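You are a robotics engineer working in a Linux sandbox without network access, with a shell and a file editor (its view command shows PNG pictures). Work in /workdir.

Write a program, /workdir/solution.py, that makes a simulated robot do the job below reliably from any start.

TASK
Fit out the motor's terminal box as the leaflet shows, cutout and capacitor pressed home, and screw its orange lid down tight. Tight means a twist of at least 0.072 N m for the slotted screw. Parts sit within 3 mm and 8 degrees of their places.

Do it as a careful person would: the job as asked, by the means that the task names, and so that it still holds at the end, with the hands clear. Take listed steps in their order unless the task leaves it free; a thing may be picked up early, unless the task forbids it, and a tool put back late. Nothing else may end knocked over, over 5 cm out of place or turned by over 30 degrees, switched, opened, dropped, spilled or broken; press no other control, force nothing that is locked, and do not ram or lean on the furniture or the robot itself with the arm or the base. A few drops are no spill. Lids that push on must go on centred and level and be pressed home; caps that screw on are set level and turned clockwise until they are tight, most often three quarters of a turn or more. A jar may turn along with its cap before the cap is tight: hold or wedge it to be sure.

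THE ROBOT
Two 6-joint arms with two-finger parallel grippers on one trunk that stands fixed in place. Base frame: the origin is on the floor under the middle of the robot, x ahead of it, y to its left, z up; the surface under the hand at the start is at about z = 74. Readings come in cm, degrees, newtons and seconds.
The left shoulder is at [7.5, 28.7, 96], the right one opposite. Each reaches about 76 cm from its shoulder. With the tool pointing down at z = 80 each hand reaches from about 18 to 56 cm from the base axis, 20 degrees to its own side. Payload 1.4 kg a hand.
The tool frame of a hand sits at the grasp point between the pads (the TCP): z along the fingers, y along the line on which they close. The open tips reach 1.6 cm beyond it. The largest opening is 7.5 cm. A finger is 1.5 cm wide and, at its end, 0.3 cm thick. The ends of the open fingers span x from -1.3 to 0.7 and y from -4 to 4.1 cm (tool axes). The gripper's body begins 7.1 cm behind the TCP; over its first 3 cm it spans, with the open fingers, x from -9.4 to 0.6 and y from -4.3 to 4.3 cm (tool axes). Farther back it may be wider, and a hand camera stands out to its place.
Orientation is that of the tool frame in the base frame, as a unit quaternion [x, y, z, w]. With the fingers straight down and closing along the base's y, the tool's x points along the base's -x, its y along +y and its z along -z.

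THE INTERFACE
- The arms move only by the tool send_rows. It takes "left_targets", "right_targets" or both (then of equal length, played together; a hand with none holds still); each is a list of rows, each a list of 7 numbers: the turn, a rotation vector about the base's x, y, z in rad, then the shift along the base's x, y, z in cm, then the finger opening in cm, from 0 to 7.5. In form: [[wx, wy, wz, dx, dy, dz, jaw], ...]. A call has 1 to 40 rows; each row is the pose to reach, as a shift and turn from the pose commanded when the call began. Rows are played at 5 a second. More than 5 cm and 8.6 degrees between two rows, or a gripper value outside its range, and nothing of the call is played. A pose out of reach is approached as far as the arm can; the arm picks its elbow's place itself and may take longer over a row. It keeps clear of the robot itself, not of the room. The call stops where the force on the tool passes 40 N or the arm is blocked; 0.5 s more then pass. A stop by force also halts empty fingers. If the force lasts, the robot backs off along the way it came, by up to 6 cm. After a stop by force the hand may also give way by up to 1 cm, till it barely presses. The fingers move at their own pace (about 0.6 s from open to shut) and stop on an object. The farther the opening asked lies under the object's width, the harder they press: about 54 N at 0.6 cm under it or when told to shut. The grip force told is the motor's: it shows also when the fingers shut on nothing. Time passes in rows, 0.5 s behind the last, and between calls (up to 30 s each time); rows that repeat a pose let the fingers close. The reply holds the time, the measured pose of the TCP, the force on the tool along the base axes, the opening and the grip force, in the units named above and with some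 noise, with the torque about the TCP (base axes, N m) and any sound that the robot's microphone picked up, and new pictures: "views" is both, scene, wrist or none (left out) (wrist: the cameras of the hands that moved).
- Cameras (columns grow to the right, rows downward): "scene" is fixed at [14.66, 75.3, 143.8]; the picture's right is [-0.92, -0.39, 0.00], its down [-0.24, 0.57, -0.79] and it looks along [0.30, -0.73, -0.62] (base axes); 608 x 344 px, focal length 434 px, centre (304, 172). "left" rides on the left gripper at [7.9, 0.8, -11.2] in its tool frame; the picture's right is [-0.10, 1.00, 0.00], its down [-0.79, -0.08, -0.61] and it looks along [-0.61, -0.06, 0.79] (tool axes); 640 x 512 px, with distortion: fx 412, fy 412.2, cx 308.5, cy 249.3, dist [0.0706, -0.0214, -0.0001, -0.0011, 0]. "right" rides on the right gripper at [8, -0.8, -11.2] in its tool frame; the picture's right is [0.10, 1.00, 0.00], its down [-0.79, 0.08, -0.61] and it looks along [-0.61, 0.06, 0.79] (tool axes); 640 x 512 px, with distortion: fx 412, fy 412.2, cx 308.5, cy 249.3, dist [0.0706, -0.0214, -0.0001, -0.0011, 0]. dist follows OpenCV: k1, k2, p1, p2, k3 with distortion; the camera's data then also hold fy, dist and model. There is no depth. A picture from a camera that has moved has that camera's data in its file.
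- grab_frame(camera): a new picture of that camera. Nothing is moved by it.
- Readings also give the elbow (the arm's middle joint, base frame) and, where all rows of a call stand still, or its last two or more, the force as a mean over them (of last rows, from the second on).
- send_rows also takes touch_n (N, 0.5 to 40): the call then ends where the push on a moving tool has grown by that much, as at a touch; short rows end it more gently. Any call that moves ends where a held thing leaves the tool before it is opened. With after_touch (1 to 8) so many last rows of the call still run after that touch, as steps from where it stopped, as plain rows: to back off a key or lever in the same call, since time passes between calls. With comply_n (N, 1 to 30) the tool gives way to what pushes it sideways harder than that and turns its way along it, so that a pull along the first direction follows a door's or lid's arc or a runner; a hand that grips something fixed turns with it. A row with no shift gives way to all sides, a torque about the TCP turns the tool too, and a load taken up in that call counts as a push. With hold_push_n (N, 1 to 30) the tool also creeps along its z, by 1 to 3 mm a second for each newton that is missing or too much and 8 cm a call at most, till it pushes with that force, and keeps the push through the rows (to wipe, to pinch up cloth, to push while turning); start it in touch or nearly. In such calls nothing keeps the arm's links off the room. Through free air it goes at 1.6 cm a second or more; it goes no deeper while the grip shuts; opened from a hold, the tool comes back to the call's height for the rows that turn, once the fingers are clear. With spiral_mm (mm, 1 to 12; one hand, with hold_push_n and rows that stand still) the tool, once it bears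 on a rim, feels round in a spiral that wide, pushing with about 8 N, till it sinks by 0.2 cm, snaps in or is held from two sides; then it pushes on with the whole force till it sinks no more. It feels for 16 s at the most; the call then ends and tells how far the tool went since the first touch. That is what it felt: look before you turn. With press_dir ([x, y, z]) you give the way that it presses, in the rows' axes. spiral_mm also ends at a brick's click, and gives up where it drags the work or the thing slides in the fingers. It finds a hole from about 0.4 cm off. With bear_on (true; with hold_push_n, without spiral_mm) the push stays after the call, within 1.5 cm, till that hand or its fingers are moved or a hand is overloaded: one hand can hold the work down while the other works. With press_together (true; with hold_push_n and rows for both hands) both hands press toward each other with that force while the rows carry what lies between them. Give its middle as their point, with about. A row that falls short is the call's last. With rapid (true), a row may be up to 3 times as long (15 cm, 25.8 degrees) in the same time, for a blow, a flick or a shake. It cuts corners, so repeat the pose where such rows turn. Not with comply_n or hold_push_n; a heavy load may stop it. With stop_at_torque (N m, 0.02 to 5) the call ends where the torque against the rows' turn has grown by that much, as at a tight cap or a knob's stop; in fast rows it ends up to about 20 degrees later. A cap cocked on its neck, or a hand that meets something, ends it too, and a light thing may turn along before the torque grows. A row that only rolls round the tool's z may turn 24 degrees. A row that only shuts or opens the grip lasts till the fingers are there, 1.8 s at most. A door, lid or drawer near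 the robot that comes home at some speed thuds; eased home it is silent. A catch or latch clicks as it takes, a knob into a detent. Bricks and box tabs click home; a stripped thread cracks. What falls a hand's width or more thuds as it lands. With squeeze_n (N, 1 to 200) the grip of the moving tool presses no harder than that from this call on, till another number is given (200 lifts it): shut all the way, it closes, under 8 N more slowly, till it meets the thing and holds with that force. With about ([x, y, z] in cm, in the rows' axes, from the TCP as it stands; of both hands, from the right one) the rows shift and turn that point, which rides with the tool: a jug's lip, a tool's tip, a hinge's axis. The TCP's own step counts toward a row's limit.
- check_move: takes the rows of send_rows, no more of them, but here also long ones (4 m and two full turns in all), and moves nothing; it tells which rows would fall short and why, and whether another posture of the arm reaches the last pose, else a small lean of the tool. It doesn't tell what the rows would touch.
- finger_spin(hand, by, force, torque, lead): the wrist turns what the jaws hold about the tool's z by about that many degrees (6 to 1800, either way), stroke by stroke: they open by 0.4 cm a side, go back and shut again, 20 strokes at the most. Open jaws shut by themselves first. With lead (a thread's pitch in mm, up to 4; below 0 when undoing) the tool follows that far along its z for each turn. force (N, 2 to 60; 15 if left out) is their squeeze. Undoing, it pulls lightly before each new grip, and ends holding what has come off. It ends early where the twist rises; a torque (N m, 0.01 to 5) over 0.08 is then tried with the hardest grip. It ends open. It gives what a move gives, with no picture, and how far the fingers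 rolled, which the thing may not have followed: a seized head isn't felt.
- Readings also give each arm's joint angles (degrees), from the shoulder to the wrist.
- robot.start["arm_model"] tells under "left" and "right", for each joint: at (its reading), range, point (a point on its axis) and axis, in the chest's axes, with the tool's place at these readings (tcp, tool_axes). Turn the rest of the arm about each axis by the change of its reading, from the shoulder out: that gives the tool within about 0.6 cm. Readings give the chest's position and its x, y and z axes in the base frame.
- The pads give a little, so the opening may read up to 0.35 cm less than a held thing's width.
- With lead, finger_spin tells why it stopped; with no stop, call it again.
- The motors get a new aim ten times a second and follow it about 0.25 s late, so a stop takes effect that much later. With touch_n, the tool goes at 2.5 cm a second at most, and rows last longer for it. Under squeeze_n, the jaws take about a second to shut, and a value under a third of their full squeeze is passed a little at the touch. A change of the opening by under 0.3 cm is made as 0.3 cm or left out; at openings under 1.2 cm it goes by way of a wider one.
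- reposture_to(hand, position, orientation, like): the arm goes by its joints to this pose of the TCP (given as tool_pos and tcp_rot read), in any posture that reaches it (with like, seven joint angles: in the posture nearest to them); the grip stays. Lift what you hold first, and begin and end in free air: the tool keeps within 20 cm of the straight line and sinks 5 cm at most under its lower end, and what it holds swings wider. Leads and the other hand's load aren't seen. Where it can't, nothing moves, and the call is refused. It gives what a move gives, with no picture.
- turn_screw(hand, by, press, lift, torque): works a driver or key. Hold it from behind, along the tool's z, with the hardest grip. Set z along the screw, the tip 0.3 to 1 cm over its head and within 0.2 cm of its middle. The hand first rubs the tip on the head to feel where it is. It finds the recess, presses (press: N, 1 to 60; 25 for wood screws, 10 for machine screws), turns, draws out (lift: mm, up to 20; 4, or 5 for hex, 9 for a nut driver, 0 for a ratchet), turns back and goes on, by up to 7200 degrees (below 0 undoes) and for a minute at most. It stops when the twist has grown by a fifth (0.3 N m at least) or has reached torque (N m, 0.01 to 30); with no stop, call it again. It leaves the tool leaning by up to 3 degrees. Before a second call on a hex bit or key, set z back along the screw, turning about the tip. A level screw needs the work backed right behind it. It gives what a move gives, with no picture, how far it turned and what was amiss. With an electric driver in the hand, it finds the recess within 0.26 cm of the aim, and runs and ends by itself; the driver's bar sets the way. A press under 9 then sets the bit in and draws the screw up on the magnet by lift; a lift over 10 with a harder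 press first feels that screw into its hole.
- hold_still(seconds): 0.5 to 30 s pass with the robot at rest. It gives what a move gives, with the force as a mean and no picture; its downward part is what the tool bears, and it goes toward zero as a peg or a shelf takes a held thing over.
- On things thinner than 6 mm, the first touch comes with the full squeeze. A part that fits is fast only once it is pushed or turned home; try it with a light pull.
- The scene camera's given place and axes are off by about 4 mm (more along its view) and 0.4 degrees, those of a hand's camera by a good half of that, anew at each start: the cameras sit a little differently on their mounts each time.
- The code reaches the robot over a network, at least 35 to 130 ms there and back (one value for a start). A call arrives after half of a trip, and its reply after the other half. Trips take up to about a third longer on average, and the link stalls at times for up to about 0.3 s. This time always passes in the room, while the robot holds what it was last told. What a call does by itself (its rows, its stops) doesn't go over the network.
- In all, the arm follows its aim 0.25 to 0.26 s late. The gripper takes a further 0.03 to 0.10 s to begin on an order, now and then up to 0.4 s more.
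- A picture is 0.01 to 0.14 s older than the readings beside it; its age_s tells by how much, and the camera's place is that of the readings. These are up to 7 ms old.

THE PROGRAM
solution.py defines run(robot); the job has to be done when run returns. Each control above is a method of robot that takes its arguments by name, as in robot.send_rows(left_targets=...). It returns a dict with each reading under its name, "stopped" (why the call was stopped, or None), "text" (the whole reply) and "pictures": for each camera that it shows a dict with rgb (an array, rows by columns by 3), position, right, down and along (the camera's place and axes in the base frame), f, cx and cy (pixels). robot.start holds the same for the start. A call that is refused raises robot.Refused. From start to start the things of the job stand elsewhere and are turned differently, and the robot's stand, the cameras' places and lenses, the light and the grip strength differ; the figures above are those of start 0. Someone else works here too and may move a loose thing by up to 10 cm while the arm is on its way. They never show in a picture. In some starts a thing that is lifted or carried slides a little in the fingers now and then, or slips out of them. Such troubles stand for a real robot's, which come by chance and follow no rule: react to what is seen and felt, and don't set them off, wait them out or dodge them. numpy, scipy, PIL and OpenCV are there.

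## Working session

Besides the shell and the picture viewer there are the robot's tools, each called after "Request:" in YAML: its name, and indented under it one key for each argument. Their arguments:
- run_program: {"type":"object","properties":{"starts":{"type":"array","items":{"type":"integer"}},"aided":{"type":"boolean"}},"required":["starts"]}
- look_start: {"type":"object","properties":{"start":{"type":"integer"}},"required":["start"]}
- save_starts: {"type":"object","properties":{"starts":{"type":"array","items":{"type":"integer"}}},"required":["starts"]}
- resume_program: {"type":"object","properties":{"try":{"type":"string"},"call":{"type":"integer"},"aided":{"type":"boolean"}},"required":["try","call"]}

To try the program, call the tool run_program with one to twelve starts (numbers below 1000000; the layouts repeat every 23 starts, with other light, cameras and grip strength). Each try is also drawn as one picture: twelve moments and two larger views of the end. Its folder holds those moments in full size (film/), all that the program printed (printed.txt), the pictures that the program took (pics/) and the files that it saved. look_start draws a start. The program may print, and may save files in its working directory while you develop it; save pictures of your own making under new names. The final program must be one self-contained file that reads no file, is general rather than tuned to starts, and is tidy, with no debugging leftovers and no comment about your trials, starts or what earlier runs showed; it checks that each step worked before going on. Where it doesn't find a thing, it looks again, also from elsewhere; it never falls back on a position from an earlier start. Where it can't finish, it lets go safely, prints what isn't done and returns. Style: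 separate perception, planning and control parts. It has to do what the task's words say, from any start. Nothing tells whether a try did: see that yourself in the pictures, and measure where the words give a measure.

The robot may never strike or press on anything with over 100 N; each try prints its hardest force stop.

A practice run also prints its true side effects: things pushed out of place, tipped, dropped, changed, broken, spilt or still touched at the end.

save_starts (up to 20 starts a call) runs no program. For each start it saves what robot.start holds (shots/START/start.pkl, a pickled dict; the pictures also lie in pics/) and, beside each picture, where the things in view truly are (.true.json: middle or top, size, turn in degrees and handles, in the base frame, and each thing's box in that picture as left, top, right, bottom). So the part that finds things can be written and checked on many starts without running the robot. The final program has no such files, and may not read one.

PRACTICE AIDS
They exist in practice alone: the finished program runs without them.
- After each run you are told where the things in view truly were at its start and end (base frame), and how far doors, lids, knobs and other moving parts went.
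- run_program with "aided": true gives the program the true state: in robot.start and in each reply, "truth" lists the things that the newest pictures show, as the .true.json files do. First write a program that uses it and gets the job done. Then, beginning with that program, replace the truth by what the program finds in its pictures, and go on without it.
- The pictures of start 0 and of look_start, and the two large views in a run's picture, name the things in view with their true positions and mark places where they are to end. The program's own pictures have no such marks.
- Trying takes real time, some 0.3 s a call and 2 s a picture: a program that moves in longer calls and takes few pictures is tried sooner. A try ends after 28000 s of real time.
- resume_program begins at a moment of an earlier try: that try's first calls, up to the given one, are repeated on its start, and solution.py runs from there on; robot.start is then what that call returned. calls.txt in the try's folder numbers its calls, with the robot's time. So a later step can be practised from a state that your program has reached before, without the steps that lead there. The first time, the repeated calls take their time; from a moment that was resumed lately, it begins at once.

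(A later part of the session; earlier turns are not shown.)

View /workdir/runs/095_start222/film.png

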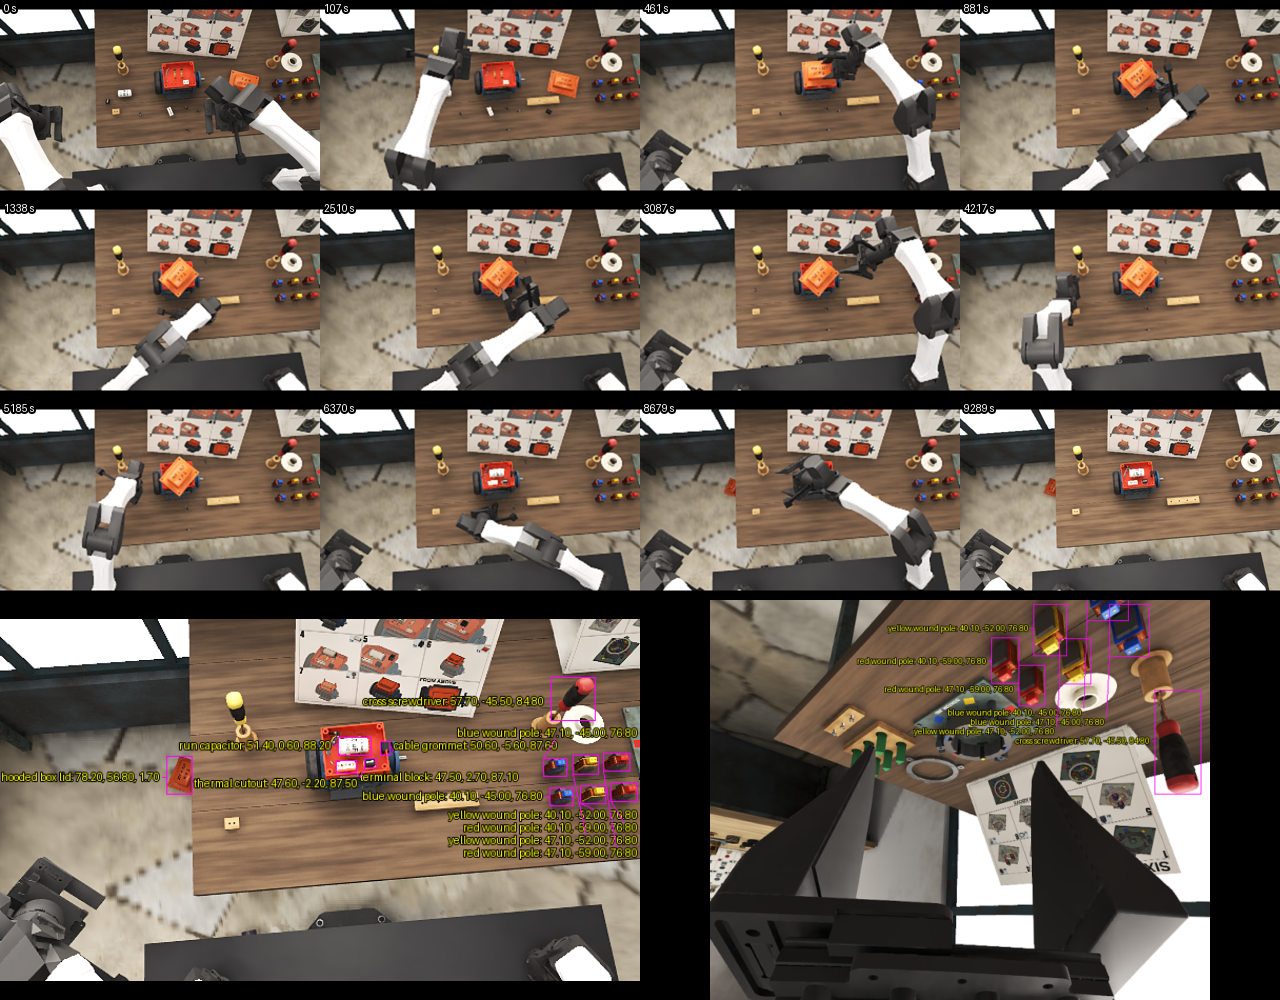

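View /workdir/runs/095_start230/film.png

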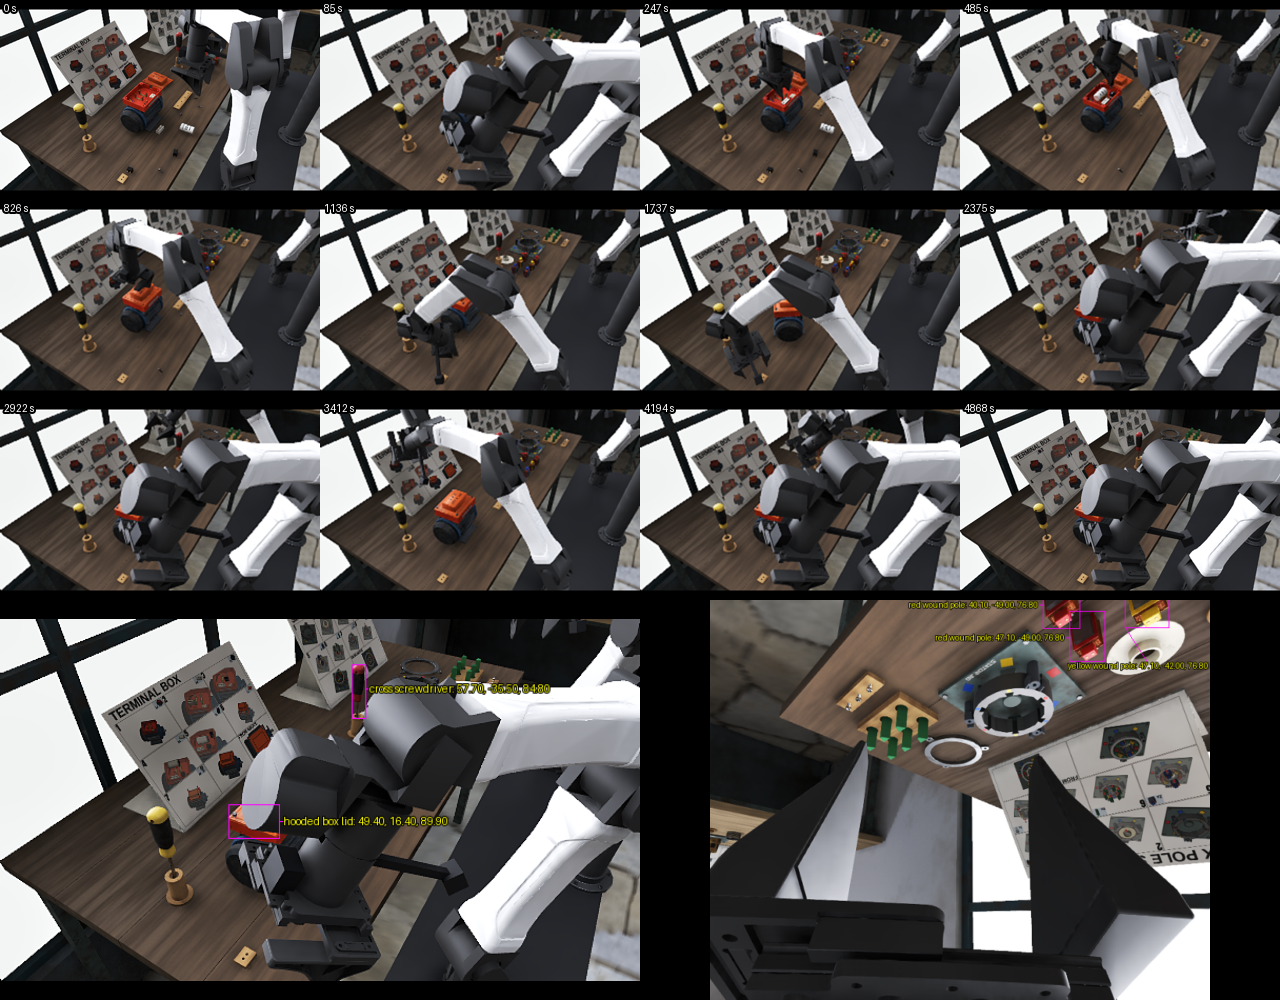

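```bash
cd /workdir && cat src/70_fitting.py
```

```text
class Load:
    """A part in a hand: its grip is its pose in the tool's frame."""

    def __init__(self, hand, part, grip, width):
        self.hand, self.part, self.grip, self.width = hand, part, grip, width

    def felt(self):
        return -0.36 < self.hand.opening - self.width < 0.25

    def like(self, grip):
        return angle_between(self.grip, grip) < 5 and np.linalg.norm((self.grip - grip)[:3, 3]) < 0.3

    def easiest(self, stations, space, nearer=0.0):
        """The station at which the part is best let go as it is held now, with the fingers allowed nearer to things."""
        eased = [Station(s.pose, s.spare, s.rise, s.touch - nearer, s.delicate) for s in stations]
        return easiest_stop(eased, space, self.grip, self.width)

    def check(self, view, screens=(), least=2.0):
        """Makes sure that the part is still held; returns whether it has moved by more than least pixels."""
        fit = fit_held(view, self.part, self.grip, screens)
        if not self.felt() or fit.share < 0.45:
            raise Trouble(f"the {self.part.name} is not in the fingers as it should be")
        before = view.tool @ self.grip
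        ends = np.array([self.part.low, self.part.high])
        moved = np.abs(view.project(ends, fit.pose) - view.project(ends, before)).max() > least
        if moved:
            self.grip = inverse(view.tool) @ fit.pose
        return moved


class Site:
    """The box, or the lid once it is on, as one arm's camera last saw it, with the parts that are in it."""

    def __init__(self, cell, hand):
        self.cell, self.hand, self.pose = cell, hand, cell.box
        self.shape = LID.shape if any(part is LID for part, _ in cell.placed) else BOX
        self.parts = [(part.shape, seat) for part, seat in cell.placed if self.shape is BOX or part is SCREW]

    def screens(self):
        return [(shape, self.pose @ seat) for shape, seat in self.parts + [(self.shape, np.eye(4))]]

    def sight(self, held=()):
        """Takes a picture and fits the site's pose to it; held lists shapes and their grips."""
        return self.fit_to(self.hand.look(), held)

    def fit_to(self, view, held=(), wide=False):
        screens = self.screens()[:-1] + [(shape, view.tool @ grip) for shape, grip in held]
        known, tilt = self.pose, 0.7
        if self.shape is not BOX:
            known, tilt = frame(rz(heading(known[:3, 0])), known[:3, 3]), 0.5
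            self.shape = closed_box(self.cell.lid_slip, *walls_in_view(view, known))
        self.fit = track_box(view, self.shape, known, belief((tilt, tilt, 0.7), 0.5), screens, wide)
        if self.fit.share < 0.45 or self.fit.count < 25:
            self.cell.astray = True
            raise Trouble("the box does not look as expected")
        self.pose = self.fit.pose
        if self.fit.share > 0.8 and self.fit.count > 90:
            self.cell.follow_box(self.pose)
        return view


class Approach:
    """A held part on its way to a seat. Offsets are those of its lowest point, in the site's axes. The part counts
    as moved in the fingers from flicker pixels on, and what was felt of it is forgotten from creep cm on."""

    flicker, creep, spread, farther = 2.0, 0.0, 1.0, 0.0

    def __init__(self, load, site, station, space, rng):
        self.load, self.hand, self.site, self.station, self.space, self.rng = load, load.hand, site, station, space, rng
        self.seating, self.doubt, self.first_grip = SEATINGS[load.part], None, load.grip
        self.seat = shift(z=-self.seating.release) @ inverse(site.pose) @ station.pose

    def tool(self, offset):
        return self.site.pose @ shift(*offset) @ self.seat @ inverse(self.load.grip)

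    def offset(self):
        foot = [self.load.part.low * Z]
        return (apply(inverse(self.site.pose) @ self.hand.pose @ self.load.grip, foot) - apply(self.seat, foot))[0]

    def sight(self):
        view = self.site.sight([(self.load.part.shape, self.load.grip)])
        before = self.offset()
        if not self.load.check(view, self.site.screens(), self.flicker if self.doubt else 2.0) and self.doubt:
            return
        if self.doubt and np.linalg.norm(self.offset() - before) < self.creep:
            self.doubt.seen_to_move(self.offset() - before)
        else:
            sight = unit((view.tool @ self.load.grip - view.pose)[:3, 3]) @ self.site.pose[:3, :3]
            self.doubt = Doubt(sight, self.spread, self.farther, self.rng)
        if not (self.load.like(self.first_grip) or self.load.easiest([self.station], self.space, 0.3)):
            raise Trouble(f"the {self.load.part.name} has slid too far in the fingers")

    def first_aim(self):
        return np.zeros(3)

    def is_inside(self, aim):
        return (self.offset() - aim)[2] < self.seating.inside

    def work_in(self, command, height):
        """Pushes straight down on a part that is only part of the way in, and rocks it a little."""
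        if height < self.seating.inside:
            return
        for newtons in (3, 6):
            here = self.offset()
            for sway in (0.25 * X, -0.25 * X, 0.25 * Y, -0.25 * Y, 0 * Z):
                self.hand.bear(self.tool(here + sway - 0.3 * Z), (self.site.pose @ self.seat)[:3, 3], newtons, 1)
            if self.offset()[2] < self.seating.inside - 0.25:
                break
        self.sight()

    def find_way_in(self, tries=30):
        """Touches down lightly till the part sinks past the height at which a miss is stopped, correcting the
        command each time by a share of the miss that the camera saw. Returns the command for the seat."""
        seating, entry, doubt = self.seating, max(self.seating.ledges), None
        self.hand.reach(self.tool((0, 0, entry + 0.7)), 0.3)
        self.sight()
        for count in range(tries):
            if doubt is not self.doubt:
                aim = self.first_aim()
                doubt, command, since = self.doubt, self.tool(aim), count
            command[2, 3] = self.tool(aim)[2, 3]
            self.hand.dip(command, *((entry + 0.7, seating.trial) if count > since else (entry + 1, entry + 0.5)))
            self.sight()
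            if (self.offset() - aim)[2] < entry - 0.2 and np.linalg.norm(self.offset()[:2]) < 0.5:
                self.work_in(command, (self.offset() - aim)[2])
            last, miss, inside = aim, self.offset() - aim, self.is_inside(aim)
            aside = np.linalg.norm(miss[:2])
            if inside and aside < 0.5 and abs(miss[1]) < seating.slack * (1 + count / 10):
                return command
            if not inside and count > since and doubt is self.doubt:
                if aside < 0.7:
                    self.doubt.stopped_at(self.offset(), seating.ledges)
                aim, miss = self.doubt.aim(), miss * min(1.0, 0.5 / aside)
            command[:3, 3] += self.site.pose[:3, :3] @ (aim - last - max(0.4, 1 / (1 + 0.4 * (count - since))) * miss)
            since += count == since < 3 and aside > 1.0
        raise Trouble(f"the {self.load.part.name} does not go in")

    def lower(self, command):
        """Lowers the part that has found its way in, and pushes on it."""
        if self.seating.push:
            heights = np.arange(self.seating.trial, -0.1, -0.3)
            self.hand.follow([self.hand.arm.solve(shift(z=z) @ command) for z in (*heights, -0.1)])
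        for newtons in np.arange(3, self.seating.push + 1, 3):
            if not self.hand.snapped:
                self.hand.bear(shift(z=-0.1) @ command, (self.site.pose @ self.seat)[:3, 3], newtons)
        self.hand.ease()

    def go_in(self):
        self.sight()
        self.lower(self.find_way_in())


class HeldTooDeep(Trouble):
    """A screw does not stand out far enough from the fingertips."""


class Threading(Approach):
    """A screw on its way through the lid into the box. The pictures don't tell its height well, so that is felt,
    and it is let go only when it stands in the thread."""

    flicker, creep, spread, farther = 4.0, 0.25, 1.7, 0.12
    groundings, leeway = 0, 0.0

    def first_aim(self):
        """Touches the lid beside the hole; anew if the screw may have slid into that."""
        beside = 0.4 * np.sign(self.seat[:3, 3]) * (1, 1, 0)
        command = self.tool(beside)
        self.hand.dip(command, SHANK_LENGTH + 1, SHANK_LENGTH + 0.5)
        self.sight()
        for _ in range(3):
            command[:2, 3] -= self.site.pose[:2, :2] @ (self.offset() - beside)[:2]
            self.hand.dip(command, SHANK_LENGTH + 0.7, self.seating.trial - 0.1)
            self.sight()
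            self.doubt.stopped_at(self.offset(), self.seating.ledges)
            if np.linalg.norm(self.offset()[:2]) > 0.33:
                break
        return self.doubt.aim()

    def chances(self):
        """How likely it is that the screw is past the box's rim, and that it is down in the thread."""
        levels = SHANK_LENGTH - LID_PLATE - 0.08, SCREW_STANDS + 0.14 + self.leeway
        return [self.doubt.chance_below(self.offset()[2], level) for level in levels]

    def is_inside(self, aim):
        """Whether the screw is surely past the box's rim, or likely so with the fingertips down on the lid. It
        has to reach the thread, too: a screw that is let go above that may jump out."""
        past, down = self.chances()
        grounded = lowest_point(inverse(self.site.pose) @ self.hand.pose, self.hand.opening) < LID_PLATE + 0.1
        inside = past > (0.4 if grounded else 0.9)
        self.groundings += grounded and not inside
        if self.groundings > 2 or inside and down < 0.4:
            raise HeldTooDeep("the fingertips meet the lid before the screw is in")
        return inside

    def work_in(self, command, height):
        """Lowers the screw, and commands it farther down where the joints' friction holds the arm back."""
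        for beyond in (0.0, 0.35, 0.7):
            self.hand.follow([self.hand.arm.solve(shift(z=z - beyond) @ command) for z in (0.35, 0.2, 0.0, 0.0)])
            self.sight()
            past, down = self.chances()
            if past < 0.3 or down > 0.8:
                break


class Covering(Approach):
    """The lid on its way onto the box. It hides the box, which is therefore sighted from beside it."""

    def lookouts(self):
        """Offsets at which the box is in sight: on both sides of it where the arm can get there."""
        asides = [(x, 0) for x in (-5.5, 5.5, -4, 4)] + [(x, y) for x in (-4, 4) for y in (-2, 2)] + [(-3, 0), (3, 0)]
        offsets = np.array([(x, y, self.seating.above) for x, y in asides])
        tools = np.array([self.tool(offset) for offset in offsets])
        cost = sum(self.space.work_cost(shift(z=z) @ tools, self.load.width) for z in (0, 1))
        if not np.isfinite(cost).any():
            raise Trouble("the box cannot be seen past the lid")
        return offsets[np.isfinite(cost)][:2]

    def aim_from(self, lookouts):
        poses = []
        for offset in lookouts:
            self.hand.reach(self.tool(offset + Z))
            self.hand.dip(self.tool(offset), 1, 0)
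            self.sight()
            poses.append(self.site.pose)
        self.site.pose = poses[0] @ from_twist(twist(inverse(poses[0]) @ poses[-1]) / 2)
        self.hand.reach(self.tool(self.seating.above * Z))

    def hover(self):
        """The command that brings the lid right over the box, as it lies in the fingers after that."""
        for _ in range(4):
            command = self.hand.land(self.tool(0 * Z), 1.7, 0.9)
            if not self.load.check(self.hand.look()):
                return command
        raise Trouble("the lid keeps sliding in the fingers")

    def set_on(self, command):
        """Lowers the lid till its lips are between the walls, and a little to one side if they land on these.
        If they seem to land too high, the lid is that much farther from the camera. Returns whether it went on."""
        asides, aim, landings = itertools.cycle((0.1, -0.1, 0.2, -0.2, 0.0)), 0.0, []
        for count in range(11):
            self.hand.dip(command, 1.5, self.seating.trial)
            too_high = max(np.median(landings) - LID_LIP - 0.05, 0) if len(landings) > 1 else 0
            x, y, z = self.offset() - too_high * self.doubt.sight / self.doubt.sight[2]
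            inside = z < self.seating.inside + 0.006 * count
            landings += [] if inside else [z + too_high]
            if inside and abs(y) < self.seating.slack * (1 + count / 3):
                return True
            if not inside and count % 2 and self.load.check(self.hand.look(), least=4.0):
                break
            aim, gain = x if inside else next(asides) if abs(x - aim) < 0.06 else aim, max(0.7 - 0.1 * count, 0.4)
            command = shift(*self.site.pose[:3, :3] @ (0.7 * (aim - x), -gain * y, 0)) @ command
        self.hand.reach(shift(z=self.seating.above) @ self.hand.pose, 0.3)
        return False

    def go_in(self):
        for _ in range(3):
            self.load.check(self.hand.look())
            self.aim_from(self.lookouts())
            if self.set_on(self.hover()):
                return
        raise Trouble("the lid does not go onto the box")


class Driver:
    """Turns one screw home with the fingertips, stroke by stroke."""

    def __init__(self, site, tools):
        self.site, self.hand, self.tools, self.seated = site, site.hand, tools, False
        self.commands, self.sure, self.press, self.overrun = None, 0, STROKE_PRESS, 5
        self.aim, self.ahead = HeadAim(), unit((site.pose @ tools[0])[:3, 0] * (-1, -1, 0))

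    def depth(self):
        """How far under the lid's face the fingertips are commanded: a seated head gives them less to hold."""
        return max(self.press, FIRM_PRESS * self.seated)

    def miss(self):
        """How far the fingertips are from where a stroke begins."""
        tips = apply(self.hand.pose, [TIP_Z * Z]) - apply(self.site.pose @ self.tools[0], [TIP_Z * Z])
        return tips[0] - self.aim.best * self.ahead

    def learn(self, miss, held):
        """Shifts the strokes by what a grip with this miss has told about where the head is."""
        before = self.aim.best
        self.aim.note(before + miss @ self.ahead, held)
        self.commands[:, :3, 3] += (self.aim.best - before) * self.ahead

    def take_hold(self):
        """Comes down around the head and shuts the fingers on it; the camera checks the first landings. Returns
        the miss of the one that took."""
        hand = self.hand
        for count in range(12):
            hand.dip(self.commands[0], STROKE_LIFT, -self.depth())
            if self.sure < 2 or np.linalg.norm(self.miss()[:2]) > 0.15:
                self.site.sight()
                miss = self.miss()
                self.commands[:, :2, 3] -= (0.8 if count == self.sure == 0 else 0.5) * miss[:2]
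                self.commands[:, 2, 3] = (self.site.pose @ self.tools)[:, 2, 3]
                self.sure = self.sure + 1 if np.linalg.norm(miss[:2]) < 0.12 else 0
                if np.linalg.norm(miss[:2]) > 0.2 - 0.04 * self.seated + 0.02 * count:
< truncated lines 302-326 >
...ween the fingers."""
        hand, resisted, miss = self.hand, False, self.take_hold()
        postures = hand.arm.solve(shift(z=-self.depth()) @ self.commands)

        def reached():
            return int(np.argmin(np.linalg.norm(postures - hand.posture, axis=1)))

        try:
            hand.follow([*postures[1:], postures[-1]], stop_at_torque=torque)
        except Stopped as stop:
            resisted, self.sure = "torque" in str(stop), min(self.sure, 1)
        free = reached()
        if resisted and hand.opening > 0.6:
            with contextlib.suppress(Stopped):
                hand.follow(postures[free : free + self.overrun + 1])
            self.overrun = max(self.overrun - (hand.opening < 0.6), 2)
        step, held = reached(), hand.opening > 0.6
        self.let_go(step)
        hand.follow(hand.arm.solve(shift(z=STROKE_LIFT) @ self.commands[[step, *range(step, -1, -1)]]))
        if resisted or not held:
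            self.learn(miss, held)
        return STROKE_STEP * free * held, resisted and held, held

    def tighten(self, free_run):
        """Strokes till the twist has stopped three of them in a row; returns whether it came to that. For the degrees
        that the screw should run freely, it takes more twist to stop a stroke, lest the arm's friction do it."""
        self.site.sight()
        self.commands, self.seated, total, stops = self.site.pose @ self.tools, not free_run, 0, 0
        while total < 1.2 * free_run + 450 and stops < 3:
            turned, resisted, held = self.stroke(TIGHT_TORQUE if self.seated else 1.6 * TIGHT_TORQUE)
            total += max(turned, 30)
            stops = stops + 1 if resisted and turned < 45 else 0 if held else min(stops, 1)
            self.seated = resisted or not held or total > free_run
        return stops == 3


class Fitter(Workcell):
    """Takes the parts from the bench and puts them into their places."""

    def __init__(self, robot):
        super().__init__(robot)
        self.aimed, self.raked = None, []
        self.depths, self.manner, self.balks = collections.defaultdict(float), None, 0

    def grip_deeper(self, by):
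        """Changes how far the fingertips go past a screw's head when they come as they did last time."""
        self.depths[self.manner] = np.clip(self.depths[self.manner] + by, -0.3, 0.3)

    def touch_down(self, hand, thing, move):
        """Sets the open fingertips on the bench, which tells how far away that is, and then around a thing: the
        nearer to their lowest corner, the less they have to keep clear of the place that it goes to. If they land
        on something beside it, they are opened less."""
        lean = (thing.pose @ move.tool)[2, 0]
        self.manner = hand.name, lean > 0
        depth = 0.17 * (lean > 0) + (-0.05 if move.final else 0.19) + self.depths[self.manner]
        grasp = move.tool @ shift(x=2 * lean * depth)
        command, bench = thing.pose @ grasp, np.inf
        beyond = np.clip(2 * hand.arm.softness(command) - 0.3, 0.5, 1.2)
        for count in range(7):
            hand.dip(command, 1.5, -beyond - 0.2 * (count == 0))
            level = lowest_point(hand.pose, hand.opening)
            hovering, bench = level > bench + 0.12, min(level, bench + 0.12)
            thing.pose = pose = find_at_fingertips(hand.look(), thing, bench)
            miss = (pose @ grasp - hand.pose)[:2, 3]
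            if level > PERCHED and hand.jaw > move.width + 1.0:
                hand.set_jaw(hand.jaw - 0.35)
            elif hovering and beyond < 1.4:
                beyond += 0.3
            elif np.hypot(*miss @ rz(heading(hand.pose[:3, 1]))[:2, :2] * (0.45, 1)) < 0.1 + 0.025 * count:
                return
            command = frame((pose @ grasp)[:3, :3], (*(command[:2, 3] + miss / (1 + 0.3 * count)), (pose @ grasp)[2, 3]))
        raise Trouble(f"the fingers do not get around the {thing.part.name}")

    def pick(self, thing, move):
        hand, part = self.hands[move.hand], thing.part
        self.travel(hand, hand.arm.solve(shift(z=BENCH_RISE) @ thing.pose @ move.tool), move.opening)
        pose = find_again(mask_out(hand.look(), self.touching(thing)), thing)
        if pose is None:
            if thing.on_box():
                self.lose(thing)
            raise Trouble(f"the {part.name} is no longer where it was")
        thing.pose = pose
        hand.misses.append(pose @ move.tool)
        if part is SCREW:
            self.touch_down(hand, thing, move)
        else:
            hand.settle(shift(z=0.8) @ pose @ move.tool, (0.1, 0.1, 0.3), 3)
            hand.reach(pose @ move.tool, 0.3)
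        self.load = self.pinch_askew(hand, thing, move) if move.askew else self.grip_squarely(hand, thing, move)
        by_an_edge = part is SCREW and hand.opening < 0.735 and self.depths[self.manner] < 0.2
        if by_an_edge or not self.load.felt():
            if part is SCREW:
                self.grip_deeper(0.12)
            self.let_go(BENCH_RISE, BENCH_SPARE)
            raise Trouble(f"the fingers did not close on the {part.name} as they should")
        hand.misses.pop()
        self.loose = [t for t in self.loose if t is not thing and (t.part is not part or part is SCREW)]
        hand.reach(shift(z=BENCH_RISE) @ hand.pose)
        hand.rest()
        if not move.askew:
            self.load.check(hand.look(), least=0.0)

    def grip_squarely(self, hand, thing, move):
        grip = move.grip.copy()
        grip[[0, 2], 3] = (inverse(hand.pose) @ thing.pose)[[0, 2], 3]
        hand.set_jaw(0)
        return Load(hand, thing.part, grip, move.width)

    def pinch_askew(self, hand, thing, move):
        """Shuts the jaws while the tool sinks, so that the lower finger stays down."""
        posture = hand.arm.solve(shift(z=-move.sink - 0.3 * (thing.part is not LID)) @ hand.pose)
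        hand.jaw = (hand.jaw + move.width) / 2
        hand.send([hand.command + posture - hand.posture], 0.2)
        hand.set_jaw(0)
        return Load(hand, thing.part, move.grip, max(hand.opening, 0.7))

    def rake(self, thing, move):
        """Sets the fingertips down behind a part, or on its far edge, and draws it along the bench."""
        hand = self.hands[move.hand]
        self.travel(hand, hand.arm.solve(shift(z=RAKE_RISE) @ thing.pose @ move.tool), move.opening)
        seen = find_again(hand.look(), thing)
        start = (thing.pose if seen is None else frame(thing.pose[:3, :3], seen[:3, 3])) @ move.tool
        hand.settle(shift(z=0.7) @ start, (0.1, 0.1, 0.3), 3)
        hand.reach(shift(z=-0.5) @ start, 0.3)
        self.raked.append((thing.pose[:3, 3], unit(move.stroke)))
        thing.pose = shift(*move.stroke - 0.7 * unit(move.stroke)) @ thing.pose
        hand.reach(shift(*move.stroke - 0.5 * Z) @ start, 0.15)
        hand.reach(shift(*move.stroke + RAKE_RISE * Z) @ start, 0.3)
        hand.rest()

    def let_go(self, rise, spare):
        hand, width = self.load.hand, max(self.load.width, self.load.hand.opening)
        hand.set_jaw(width + spare)
        self.load = None
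        hand.reach(shift(z=rise) @ hand.pose, 0.3)
        hand.rest()

    def free_stop(self):
        """The station on the bench at which the held part is set down most easily."""
        load, space = self.load, self.space(self.load.hand)
        stops = bench_stops(load.part, {0} | set().union(*load.part.detours), space, self.clutter, self.box)
        tight = [Station(stop.pose, 0.5, stop.rise, -0.3) for stop in stops]
        for options in (stops, tight, [any_way_up(stop, load.part, load.grip, load.width) for stop in stops]):
            stop = load.easiest(options, space)
            if stop:
                return stop
        raise Missing(f"there is no room to set the {load.part.name} down")

    def put_down(self, station=None):
        """Sets the held part down on the bench: at this station if the part lies well in the fingers for that."""
        load, hand = self.load, self.load.hand
        for _ in range(3):
            station, grip = station or self.free_stop(), load.grip
            self.travel(hand, hand.arm.solve(shift(z=station.rise) @ station.pose @ inverse(grip)))
            if hand.opening < EMPTY:
                raise Trouble(f"the {load.part.name} has slipped out of the fingers")
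            load.width = load.width if load.felt() else hand.opening
            with contextlib.suppress(Trouble):
                load.check(hand.look())
            if load.like(grip) or load.easiest([station], self.space(hand), 0.4):
                break
            station = None
        else:
            raise Trouble(f"the {load.part.name} keeps sliding in the fingers")
        hand.reach(shift(z=-0.7) @ station.pose @ inverse(load.grip), 0.15)
        hand.ease()
        rest = int(np.argmax([rest[2, :3] @ station.pose[2, :3] for rest in load.part.rests]))
        self.loose.append(Thing(load.part, rest, hand.pose @ load.grip))
        self.aimed = None
        self.let_go(station.rise, station.spare)

    def insert(self, station):
        """Sets the held part into its seat and lets go. The site and the seat that it aims at are kept."""
        hand, kind = self.load.hand, {LID: Covering, SCREW: Threading}.get(self.load.part, Approach)
        approach = kind(self.load, Site(self, hand), station, self.space(hand), self.rng)
        self.travel(hand, hand.arm.solve(approach.tool(approach.seating.above * Z)))
        self.aimed = approach.site, approach.seat
        for either in self.hands.values():
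            either.snapped = False
        try:
            approach.leeway = 0.05 * self.balks
            approach.go_in()
        except HeldTooDeep:
            self.grip_deeper(-0.12)
            self.balks += 1
            raise
        self.balks = 0
        self.let_go(station.rise, station.spare)

    def poise(self, place, newtons, opening, yaws):
        """Brings the fingertips over a place in the box's frame. Returns the hand, the tool's pose with them at
        the place, and where that is."""
        plan = plan_press([self.space(hand) for hand in self.usable], self.box @ shift(*place), newtons, opening, yaws)
        if plan is None:
            raise Missing("the fingertips cannot get to it")
        hand, tool = self.hands[plan[0]], inverse(self.box) @ plan[1]
        site = Site(self, hand)
        self.travel(hand, hand.arm.solve(shift(z=3) @ self.box @ tool), opening)
        site.sight()
        hand.settle(shift(z=0.9) @ site.pose @ tool, (0.08, 0.08, 0.2), 3)
        return hand, site.pose @ tool, apply(site.pose, [place])[0]

    def centre_capacitor(self, seat):
        """Slides the capacitor along its clips by shutting the fingers lightly on its two ends."""
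        hand, tool, _ = self.poise(seat[:3, 3] + 0.7 * Z, 0, FULL_OPENING, (0, 180))
        hand.settle(tool, (0.15, 0.06, 0.15), 3)
        hand.set_jaw(2 * CAPACITOR.high[1] - 0.2, 5)
        hand.set_jaw(FULL_OPENING)
        hand.reach(shift(z=3) @ tool, 0.3)

    def press_home(self, part, seat):
        """Presses on a part's top with the fingertips, harder and harder till it is heard to snap."""
        opening, sunk = (1.4, 0.25) if part is CAPACITOR else (0.0, 0.0)
        yaws = [yaw for yaw in range(0, 360, 10) if not opening or abs(wrap(yaw - 90, 180)) <= 30]
        hand, tool, top = self.poise(seat[:3, 3] + (part.high - sunk) * Z, HARDEST_PRESS, opening, yaws)
        hand.reach(shift(z=-0.25) @ tool, 0.15)
        with contextlib.suppress(Stopped):
            hand.press(shift(z=-0.25) @ tool, top)
        hand.follow([hand.arm.solve(tool)], 0.5)
        hand.reach(shift(z=3) @ tool, 0.3)

    def goals(self, part, seats):
        """The stations at which a part is let go over these seats."""
        seating, (spare, touch) = SEATINGS[part], {LID: (1.2, 0.1), SCREW: (0.7, 0.0)}.get(part, (0.5, 0.1))
        rise = seating.above - seating.release
        return [Station(self.box @ shift(z=seating.release) @ seat, spare, rise, touch, part is SCREW) for seat in seats]

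    def plan(self, thing, goals):
        """The first move that brings a loose part towards one of the goals, or None."""
        part, spaces = thing.part, [self.space(hand, thing) for hand in self.usable]
        if part is SCREW and thing.rest:
            return plan_topple(thing, spaces, self.clutter, self.rng)
        stops = functools.partial(bench_stops, part, part.detours[thing.rest], spaces[0], self.clutter, self.box)
        moves = plan_moves(part, on_bench(part, thing.pose), goals, stops, spaces)
        move = moves[0] if moves else plan_fetch(thing, stops(), spaces, self.rng)
        drifts = [way for place, way in self.raked if np.linalg.norm(place - thing.pose[:3, 3]) < 6][-1:]
        return move if move and not move.doubtful() else plan_rake(thing, spaces, self.clutter, self.rng, drifts) or move

    def next_move(self, thing, goals):
        """Plans a move. Where there is no sure one, more looks clear the map, and then its margins are cut."""
        views, move = [], None
        for count, self.clutter.slack in enumerate((0.0, 0.0, 0.7, 1.5)):
            if count:
                views.append(self.look_at(thing.pose[:3, 3], 25, views))
                self.study(views[-1:])
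            move = self.plan(thing, goals) or move
            if move and not move.doubtful():
                break
        if move is None:
            raise Missing(f"the {thing.part.name} lies where it cannot be gripped")
        return move

    def target(self, move, goals):
        """The station that a move can end at, given how the part truly lies in the fingers; or None."""
        if self.load.like(move.grip):
            return move.target
        stations, nearer = (goals, 0.12) if move.final else ([move.target], 0.4)
        return self.load.easiest(stations, self.space(self.load.hand), nearer)

    def recover(self):
        """After trouble: lifts the hand clear and, if it still holds a part, sets that down on the bench."""
        for hand in self.out:
            with contextlib.suppress(Stopped):
                if not self.load and hand.jaw < hand.opening - 0.3:
                    hand.set_jaw(hand.opening + 0.8)
                if hand.opening < hand.jaw - 0.5 and hand.opening < 1.5:
                    hand.set_jaw(0)
                hand.lead = np.zeros(6)
                hand.reach(shift(z=np.clip(RIM_Z + 5 - hand.pose[2, 3], 0, 3)) @ hand.pose, 0.3)
                hand.rest()
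        if self.load and self.load.hand.opening >= EMPTY:
            self.put_down()
        elif self.load:
            self.lost.append(self.load.hand.pose[:3, 3])
            self.load = None
        views = []
        while self.astray and len(views) < 3:
            views.append(self.look_at(self.box[:3, 3], 26, views, steepest=35))
            with contextlib.suppress(Trouble):
                Site(self, self.hands[views[-1].hand]).fit_to(views[-1], wide=True)
```

```bash
cd /workdir && cat src/80_steps.py; sed -n 300,330p src/70_fitting.py
```

```text
class Job(Fitter):
    """The leaflet's steps, each tried till it is seen to have worked."""

    def __init__(self, robot):
        super().__init__(robot)
        self.holes = [frame(pos=hole + LID_PLATE * Z) for hole in HOLES]

    def persist(self, step, tries=10):
        """Does a step, and starts it over after any trouble that may be mended."""
        for attempt in range(tries):
            try:
                if attempt:
                    self.recover()
                return step()
            except Trouble as trouble:
                if isinstance(trouble, Missing) or attempt == tries - 1:
                    raise
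                print(f"Trying again: {trouble}.")
            finally:
                if self.clutter:
                    self.clutter.slack = 0.0

    def look_over(self):
        self.persist(self.survey, 3)
        self.map_bench(list(PARTS) + [SCREW] * (len(self.holes) - 1))

    def bring(self, part, seats):
        """Fetches a part, if need be by way of other places on the bench, and sets it into one of the seats."""
        goals = self.goals(part, seats)
        for _ in range(6):
            thing = self.locate(part)
            move = self.next_move(thing, goals)
            if move.stroke is not None:
                self.rake(thing, move)
                continue
            self.pick(thing, move)
            station = self.target(move, goals)
            if station and move.final:
                self.insert(station)
                return
            self.put_down(station)
        raise Trouble(f"the {part.name} does not get any nearer to its place")

    def sightings_of(self, place, distance, count=3, near=None, **wishes):
        """Pictures of a place in the box's frame from several sides, each with the site fitted to it. If a hand
        is near a site and looks down on the place, its picture comes first."""
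        views = []
        if near and unit((near.hand.pose @ near.hand.mount)[:3, 3] - apply(self.box, [place])[0])[2] > 0.6:
            with contextlib.suppress(Trouble):
                yield near.sight(), near
        for _ in range(count):
            views.append(self.look_at(apply(self.box, [place])[0], distance, views, **wishes))
            site = Site(self, self.hands[views[-1].hand])
            with contextlib.suppress(Trouble):
                yield site.fit_to(views[-1]), site

    def seated(self, part, site, seat):
        """How far a part is from its seat, or None if it isn't there. Pictures that show it near its seat have to
        outnumber those that show it well away."""
        votes, tolerance = 0, {CAPACITOR: (0.3, 0.8, 0.45), SCREW: (0.45, 0.45, 0.6)}.get(part, (0.3, 0.3, 0.45))
        for view, site in self.sightings_of(seat[:3, 3], 18, 4, site):
            pose = find_seated(view, part, site.pose @ seat, site.screens())
            if pose is not None:
                offset = (inverse(site.pose) @ pose - seat)[:3, 3]
                miss = np.linalg.norm(offset / tolerance)
                votes += int(miss < 1) - int(miss > 1.5)
                if votes > 0:
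                    return offset
        return None

    def install(self, part, seats):
        """Sets a part into one of the seats, unless it has dropped into one in a try that went wrong. Returns
        the seat and how far the part is from it."""
        for fresh in (False, True):
            if fresh:
                self.bring(part, seats)
            if self.aimed:
                site, seat = self.aimed[0], self.aimed[1] @ shift(z=SCREW_STANDS * (part is SCREW))
                offset = self.seated(part, site if fresh else None, seat)
                self.aimed = None
                if offset is not None:
                    self.placed.append((part, seat))
                    return seat, offset
        self.lost.append(self.box[:3, 3])
        raise Trouble(f"the {part.name} is not in its place")

    def fit(self, part):
        seat, offset = self.persist(functools.partial(self.install, part, part.seats))
        off_centre = itertools.chain([abs(offset[1]) > 0.15], itertools.repeat(True))

        def home():
            return not SEATINGS[part].snaps or any(hand.snapped for hand in self.hands.values())

        def press():
            if not home() and part is CAPACITOR and next(off_centre):
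                self.centre_capacitor(seat)
            if not home():
                self.press_home(part, seat)
            if not home():
                raise Trouble(f"the {part.name} has not snapped home")

        self.persist(press, 4)

    def lid_offset(self):
        """The lid's pose in the box's frame, seen from the side; None if no picture shows it on the box."""
        views = []
        for _ in range(4):
            views.append(self.look_at(self.box[:3, 3] - Z, 22, views, self.box[:3, 0], 72, apply(self.box, WALLS.points)))
            offset = lid_on_box(views[-1], self.box)
            if offset is not None:
                return offset
        return None

    def cover(self):
        """Puts the lid on, and lifts and sets it again till its holes are over the box's."""
        aim = np.eye(4)
        for count in range(6):
            self.bring(LID, [aim @ seat for seat in LID.seats])
            self.aimed = None
            self.placed.append((LID, np.eye(4)))
            offset = self.lid_offset()
            if offset is not None and abs(offset[1, 3]) < LID_PLAY + 0.02 * count and offset[2, 3] < LID_LIP / 2:
                self.lid_slip = offset[1, 3]
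                self.holes = [shift(y=-self.lid_slip) @ hole for hole in self.holes]
                return
            self.placed.pop()
            self.loose.append(Thing(LID, 0, self.box))
            self.loose[-1].pose = self.box @ (np.eye(4) if offset is None else offset)
            aim = aim if offset is None or abs(offset[1, 3]) > 0.25 else shift(y=-0.7 * offset[1, 3]) @ aim
        raise Trouble("the lid does not sit squarely on the box")

    def screw_in(self, hole):
        """The entry of the screw that stands in a hole, among the placed parts; or None."""
        return next((p for p in self.placed if p[0] is SCREW and np.allclose(hole[:2, 3], p[1][:2, 3])), None)

    def start_screw(self, holes):
        """Stands a screw in whichever of these holes is free and easiest."""
        seats = [hole @ turn for hole in holes if not self.screw_in(hole) for turn in SCREW.seats]
        self.persist(functools.partial(self.install, SCREW, seats), 12)

    def screw_height(self, hole):
        """How high a screw's head stands over the lid, seen from the side; None if no picture shows it."""
        for view, site in self.sightings_of(hole[:3, 3], 15, along=self.box[:3, 1], steepest=65):
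            height = head_height(view, site.pose @ hole, site.screens())
            if height is not None:
                return height
        return None

    def tighten(self, hole):
        """Turns the screw in a hole till it is felt to be tight, and looks that it is down if it wasn't before."""
        screw, seat = self.screw_in(hole), hole @ shift(z=SCREW_SEATED)
        down = np.allclose(screw[1], seat)
        others = self.placed = [entry for entry in self.placed if entry is not screw]
        try:
            plan = plan_strokes([self.space(hand) for hand in self.usable], (self.box @ hole)[:3, 3], 40 if down else 195)
            if plan is None:
                raise Missing("the screw cannot be reached for turning")
            hand = self.hands[plan[0]]
            self.travel(hand, hand.arm.solve(shift(z=STROKE_LIFT + 1) @ plan[1][0]), STROKE_OPENING)
            tight = Driver(Site(self, hand), inverse(self.box) @ plan[1]).tighten(0 if down else SCREW_TURN)
            hand.reach(shift(z=1.5) @ hand.pose)
            height = SCREW_SEATED if down else self.screw_height(hole)
        finally:
            self.placed = others + [screw]
        if not tight or height is None or height > SCREW_SEATED + 0.15:
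            raise Trouble("a screw is not yet tight on the lid")
        self.placed = others + [(SCREW, seat)]

    def screw_down(self, hole):
        """Tightens the screw in a hole. If that fails and it turns out not to be there, it is set anew."""
        for last in (False, False, True):
            if not self.screw_in(hole):
                self.start_screw([hole])
            try:
                return self.persist(functools.partial(self.tighten, hole), 2)
            except Trouble as trouble:
                if last or isinstance(trouble, Missing):
                    raise
            self.recover()
            screw = self.screw_in(hole)
            self.placed = [entry for entry in self.placed if entry is not screw]
            if self.seated(SCREW, None, screw[1]) is None:
                self.lost.append((self.box @ hole)[:3, 3])
            else:
                self.placed.append(screw)

    def steps(self):
        """Each step's name, the step, and whether the later ones depend on it. The screws are tightened crosswise,
        and all once more at the end, as they may settle while the others are done up."""
        yield "look over the bench", self.look_over, True
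        for part in FITTINGS:
            yield f"fit the {part.name}", functools.partial(self.fit, part), True
        yield "put the lid on", functools.partial(self.persist, self.cover), True
        for number in range(len(self.holes)):
            yield f"set screw {number + 1}", functools.partial(self.start_screw, self.holes), False
        for number in (0, 3, 1, 2) + (2, 0, 1, 3):
            yield f"tighten the screw in hole {number + 1}", functools.partial(self.screw_down, self.holes[number]), False

    def withdraw(self):
        """Sets down what a hand still holds and takes both arms away from the work."""
        for step in (self.recover, *(functools.partial(self.park, hand) for hand in self.hands.values())):
            try:
                self.persist(step, 3)
            except Exception as trouble:
                print(f"While withdrawing: {trouble}.")


def run(robot):
    job, done, blocked = Job(robot), {}, False
    for name, step, needed in job.steps():
        done[name] = False
        try:
            if not blocked:
                step()
                done[name] = True
        except Exception as trouble:
            print(f"Could not {name}: {trouble}.")
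            job.withdraw()
            blocked = needed or job.load is not None
    job.withdraw()
    undone = [name for name in done if not done[name]]
    print("Not done: " + "; ".join(undone) + "." if undone else "The box is fitted out and its lid is screwed down.")
                self.sure = self.sure + 1 if np.linalg.norm(miss[:2]) < 0.12 else 0
                if np.linalg.norm(miss[:2]) > 0.2 - 0.04 * self.seated + 0.02 * count:
                    continue
                if miss[2] > 0.25 and self.press < 0.6:
                    self.press += 0.1
            miss = self.miss()
            with contextlib.suppress(Stopped):
                hand.set_jaw(0)
            if 0.6 < hand.opening < 1.1:
                return miss
            self.let_go(0)
            self.learn(miss, False)
            self.sure, self.press = 0, min(self.depth() + 0.12, HARDEST_STROKE)
        raise Trouble("a screw's head cannot be gripped")

    def let_go(self, step):
        """Opens the fingers at a step of the stroke. Shut ones rise first, lest they wedge between head and hood."""
        with contextlib.suppress(Stopped):
            if self.hand.opening < 0.6:
                self.hand.follow([self.hand.arm.solve(shift(z=STROKE_LIFT) @ self.commands[step])] * 3)
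        with contextlib.suppress(Stopped):
            self.hand.set_jaw(STROKE_OPENING)

    def stroke(self, torque):
        """One turn and the way back. Where the twist grows by this torque, the turn goes on a little, so that the
        screw gets all that the pads can give. Returns the degrees turned till then, whether the twist grew, and
        whether the head stayed between the fingers."""
        hand, resisted, miss = self.hand, False, self.take_hold()
        postures = hand.arm.solve(shift(z=-self.depth()) @ self.commands)

        def reached():
```

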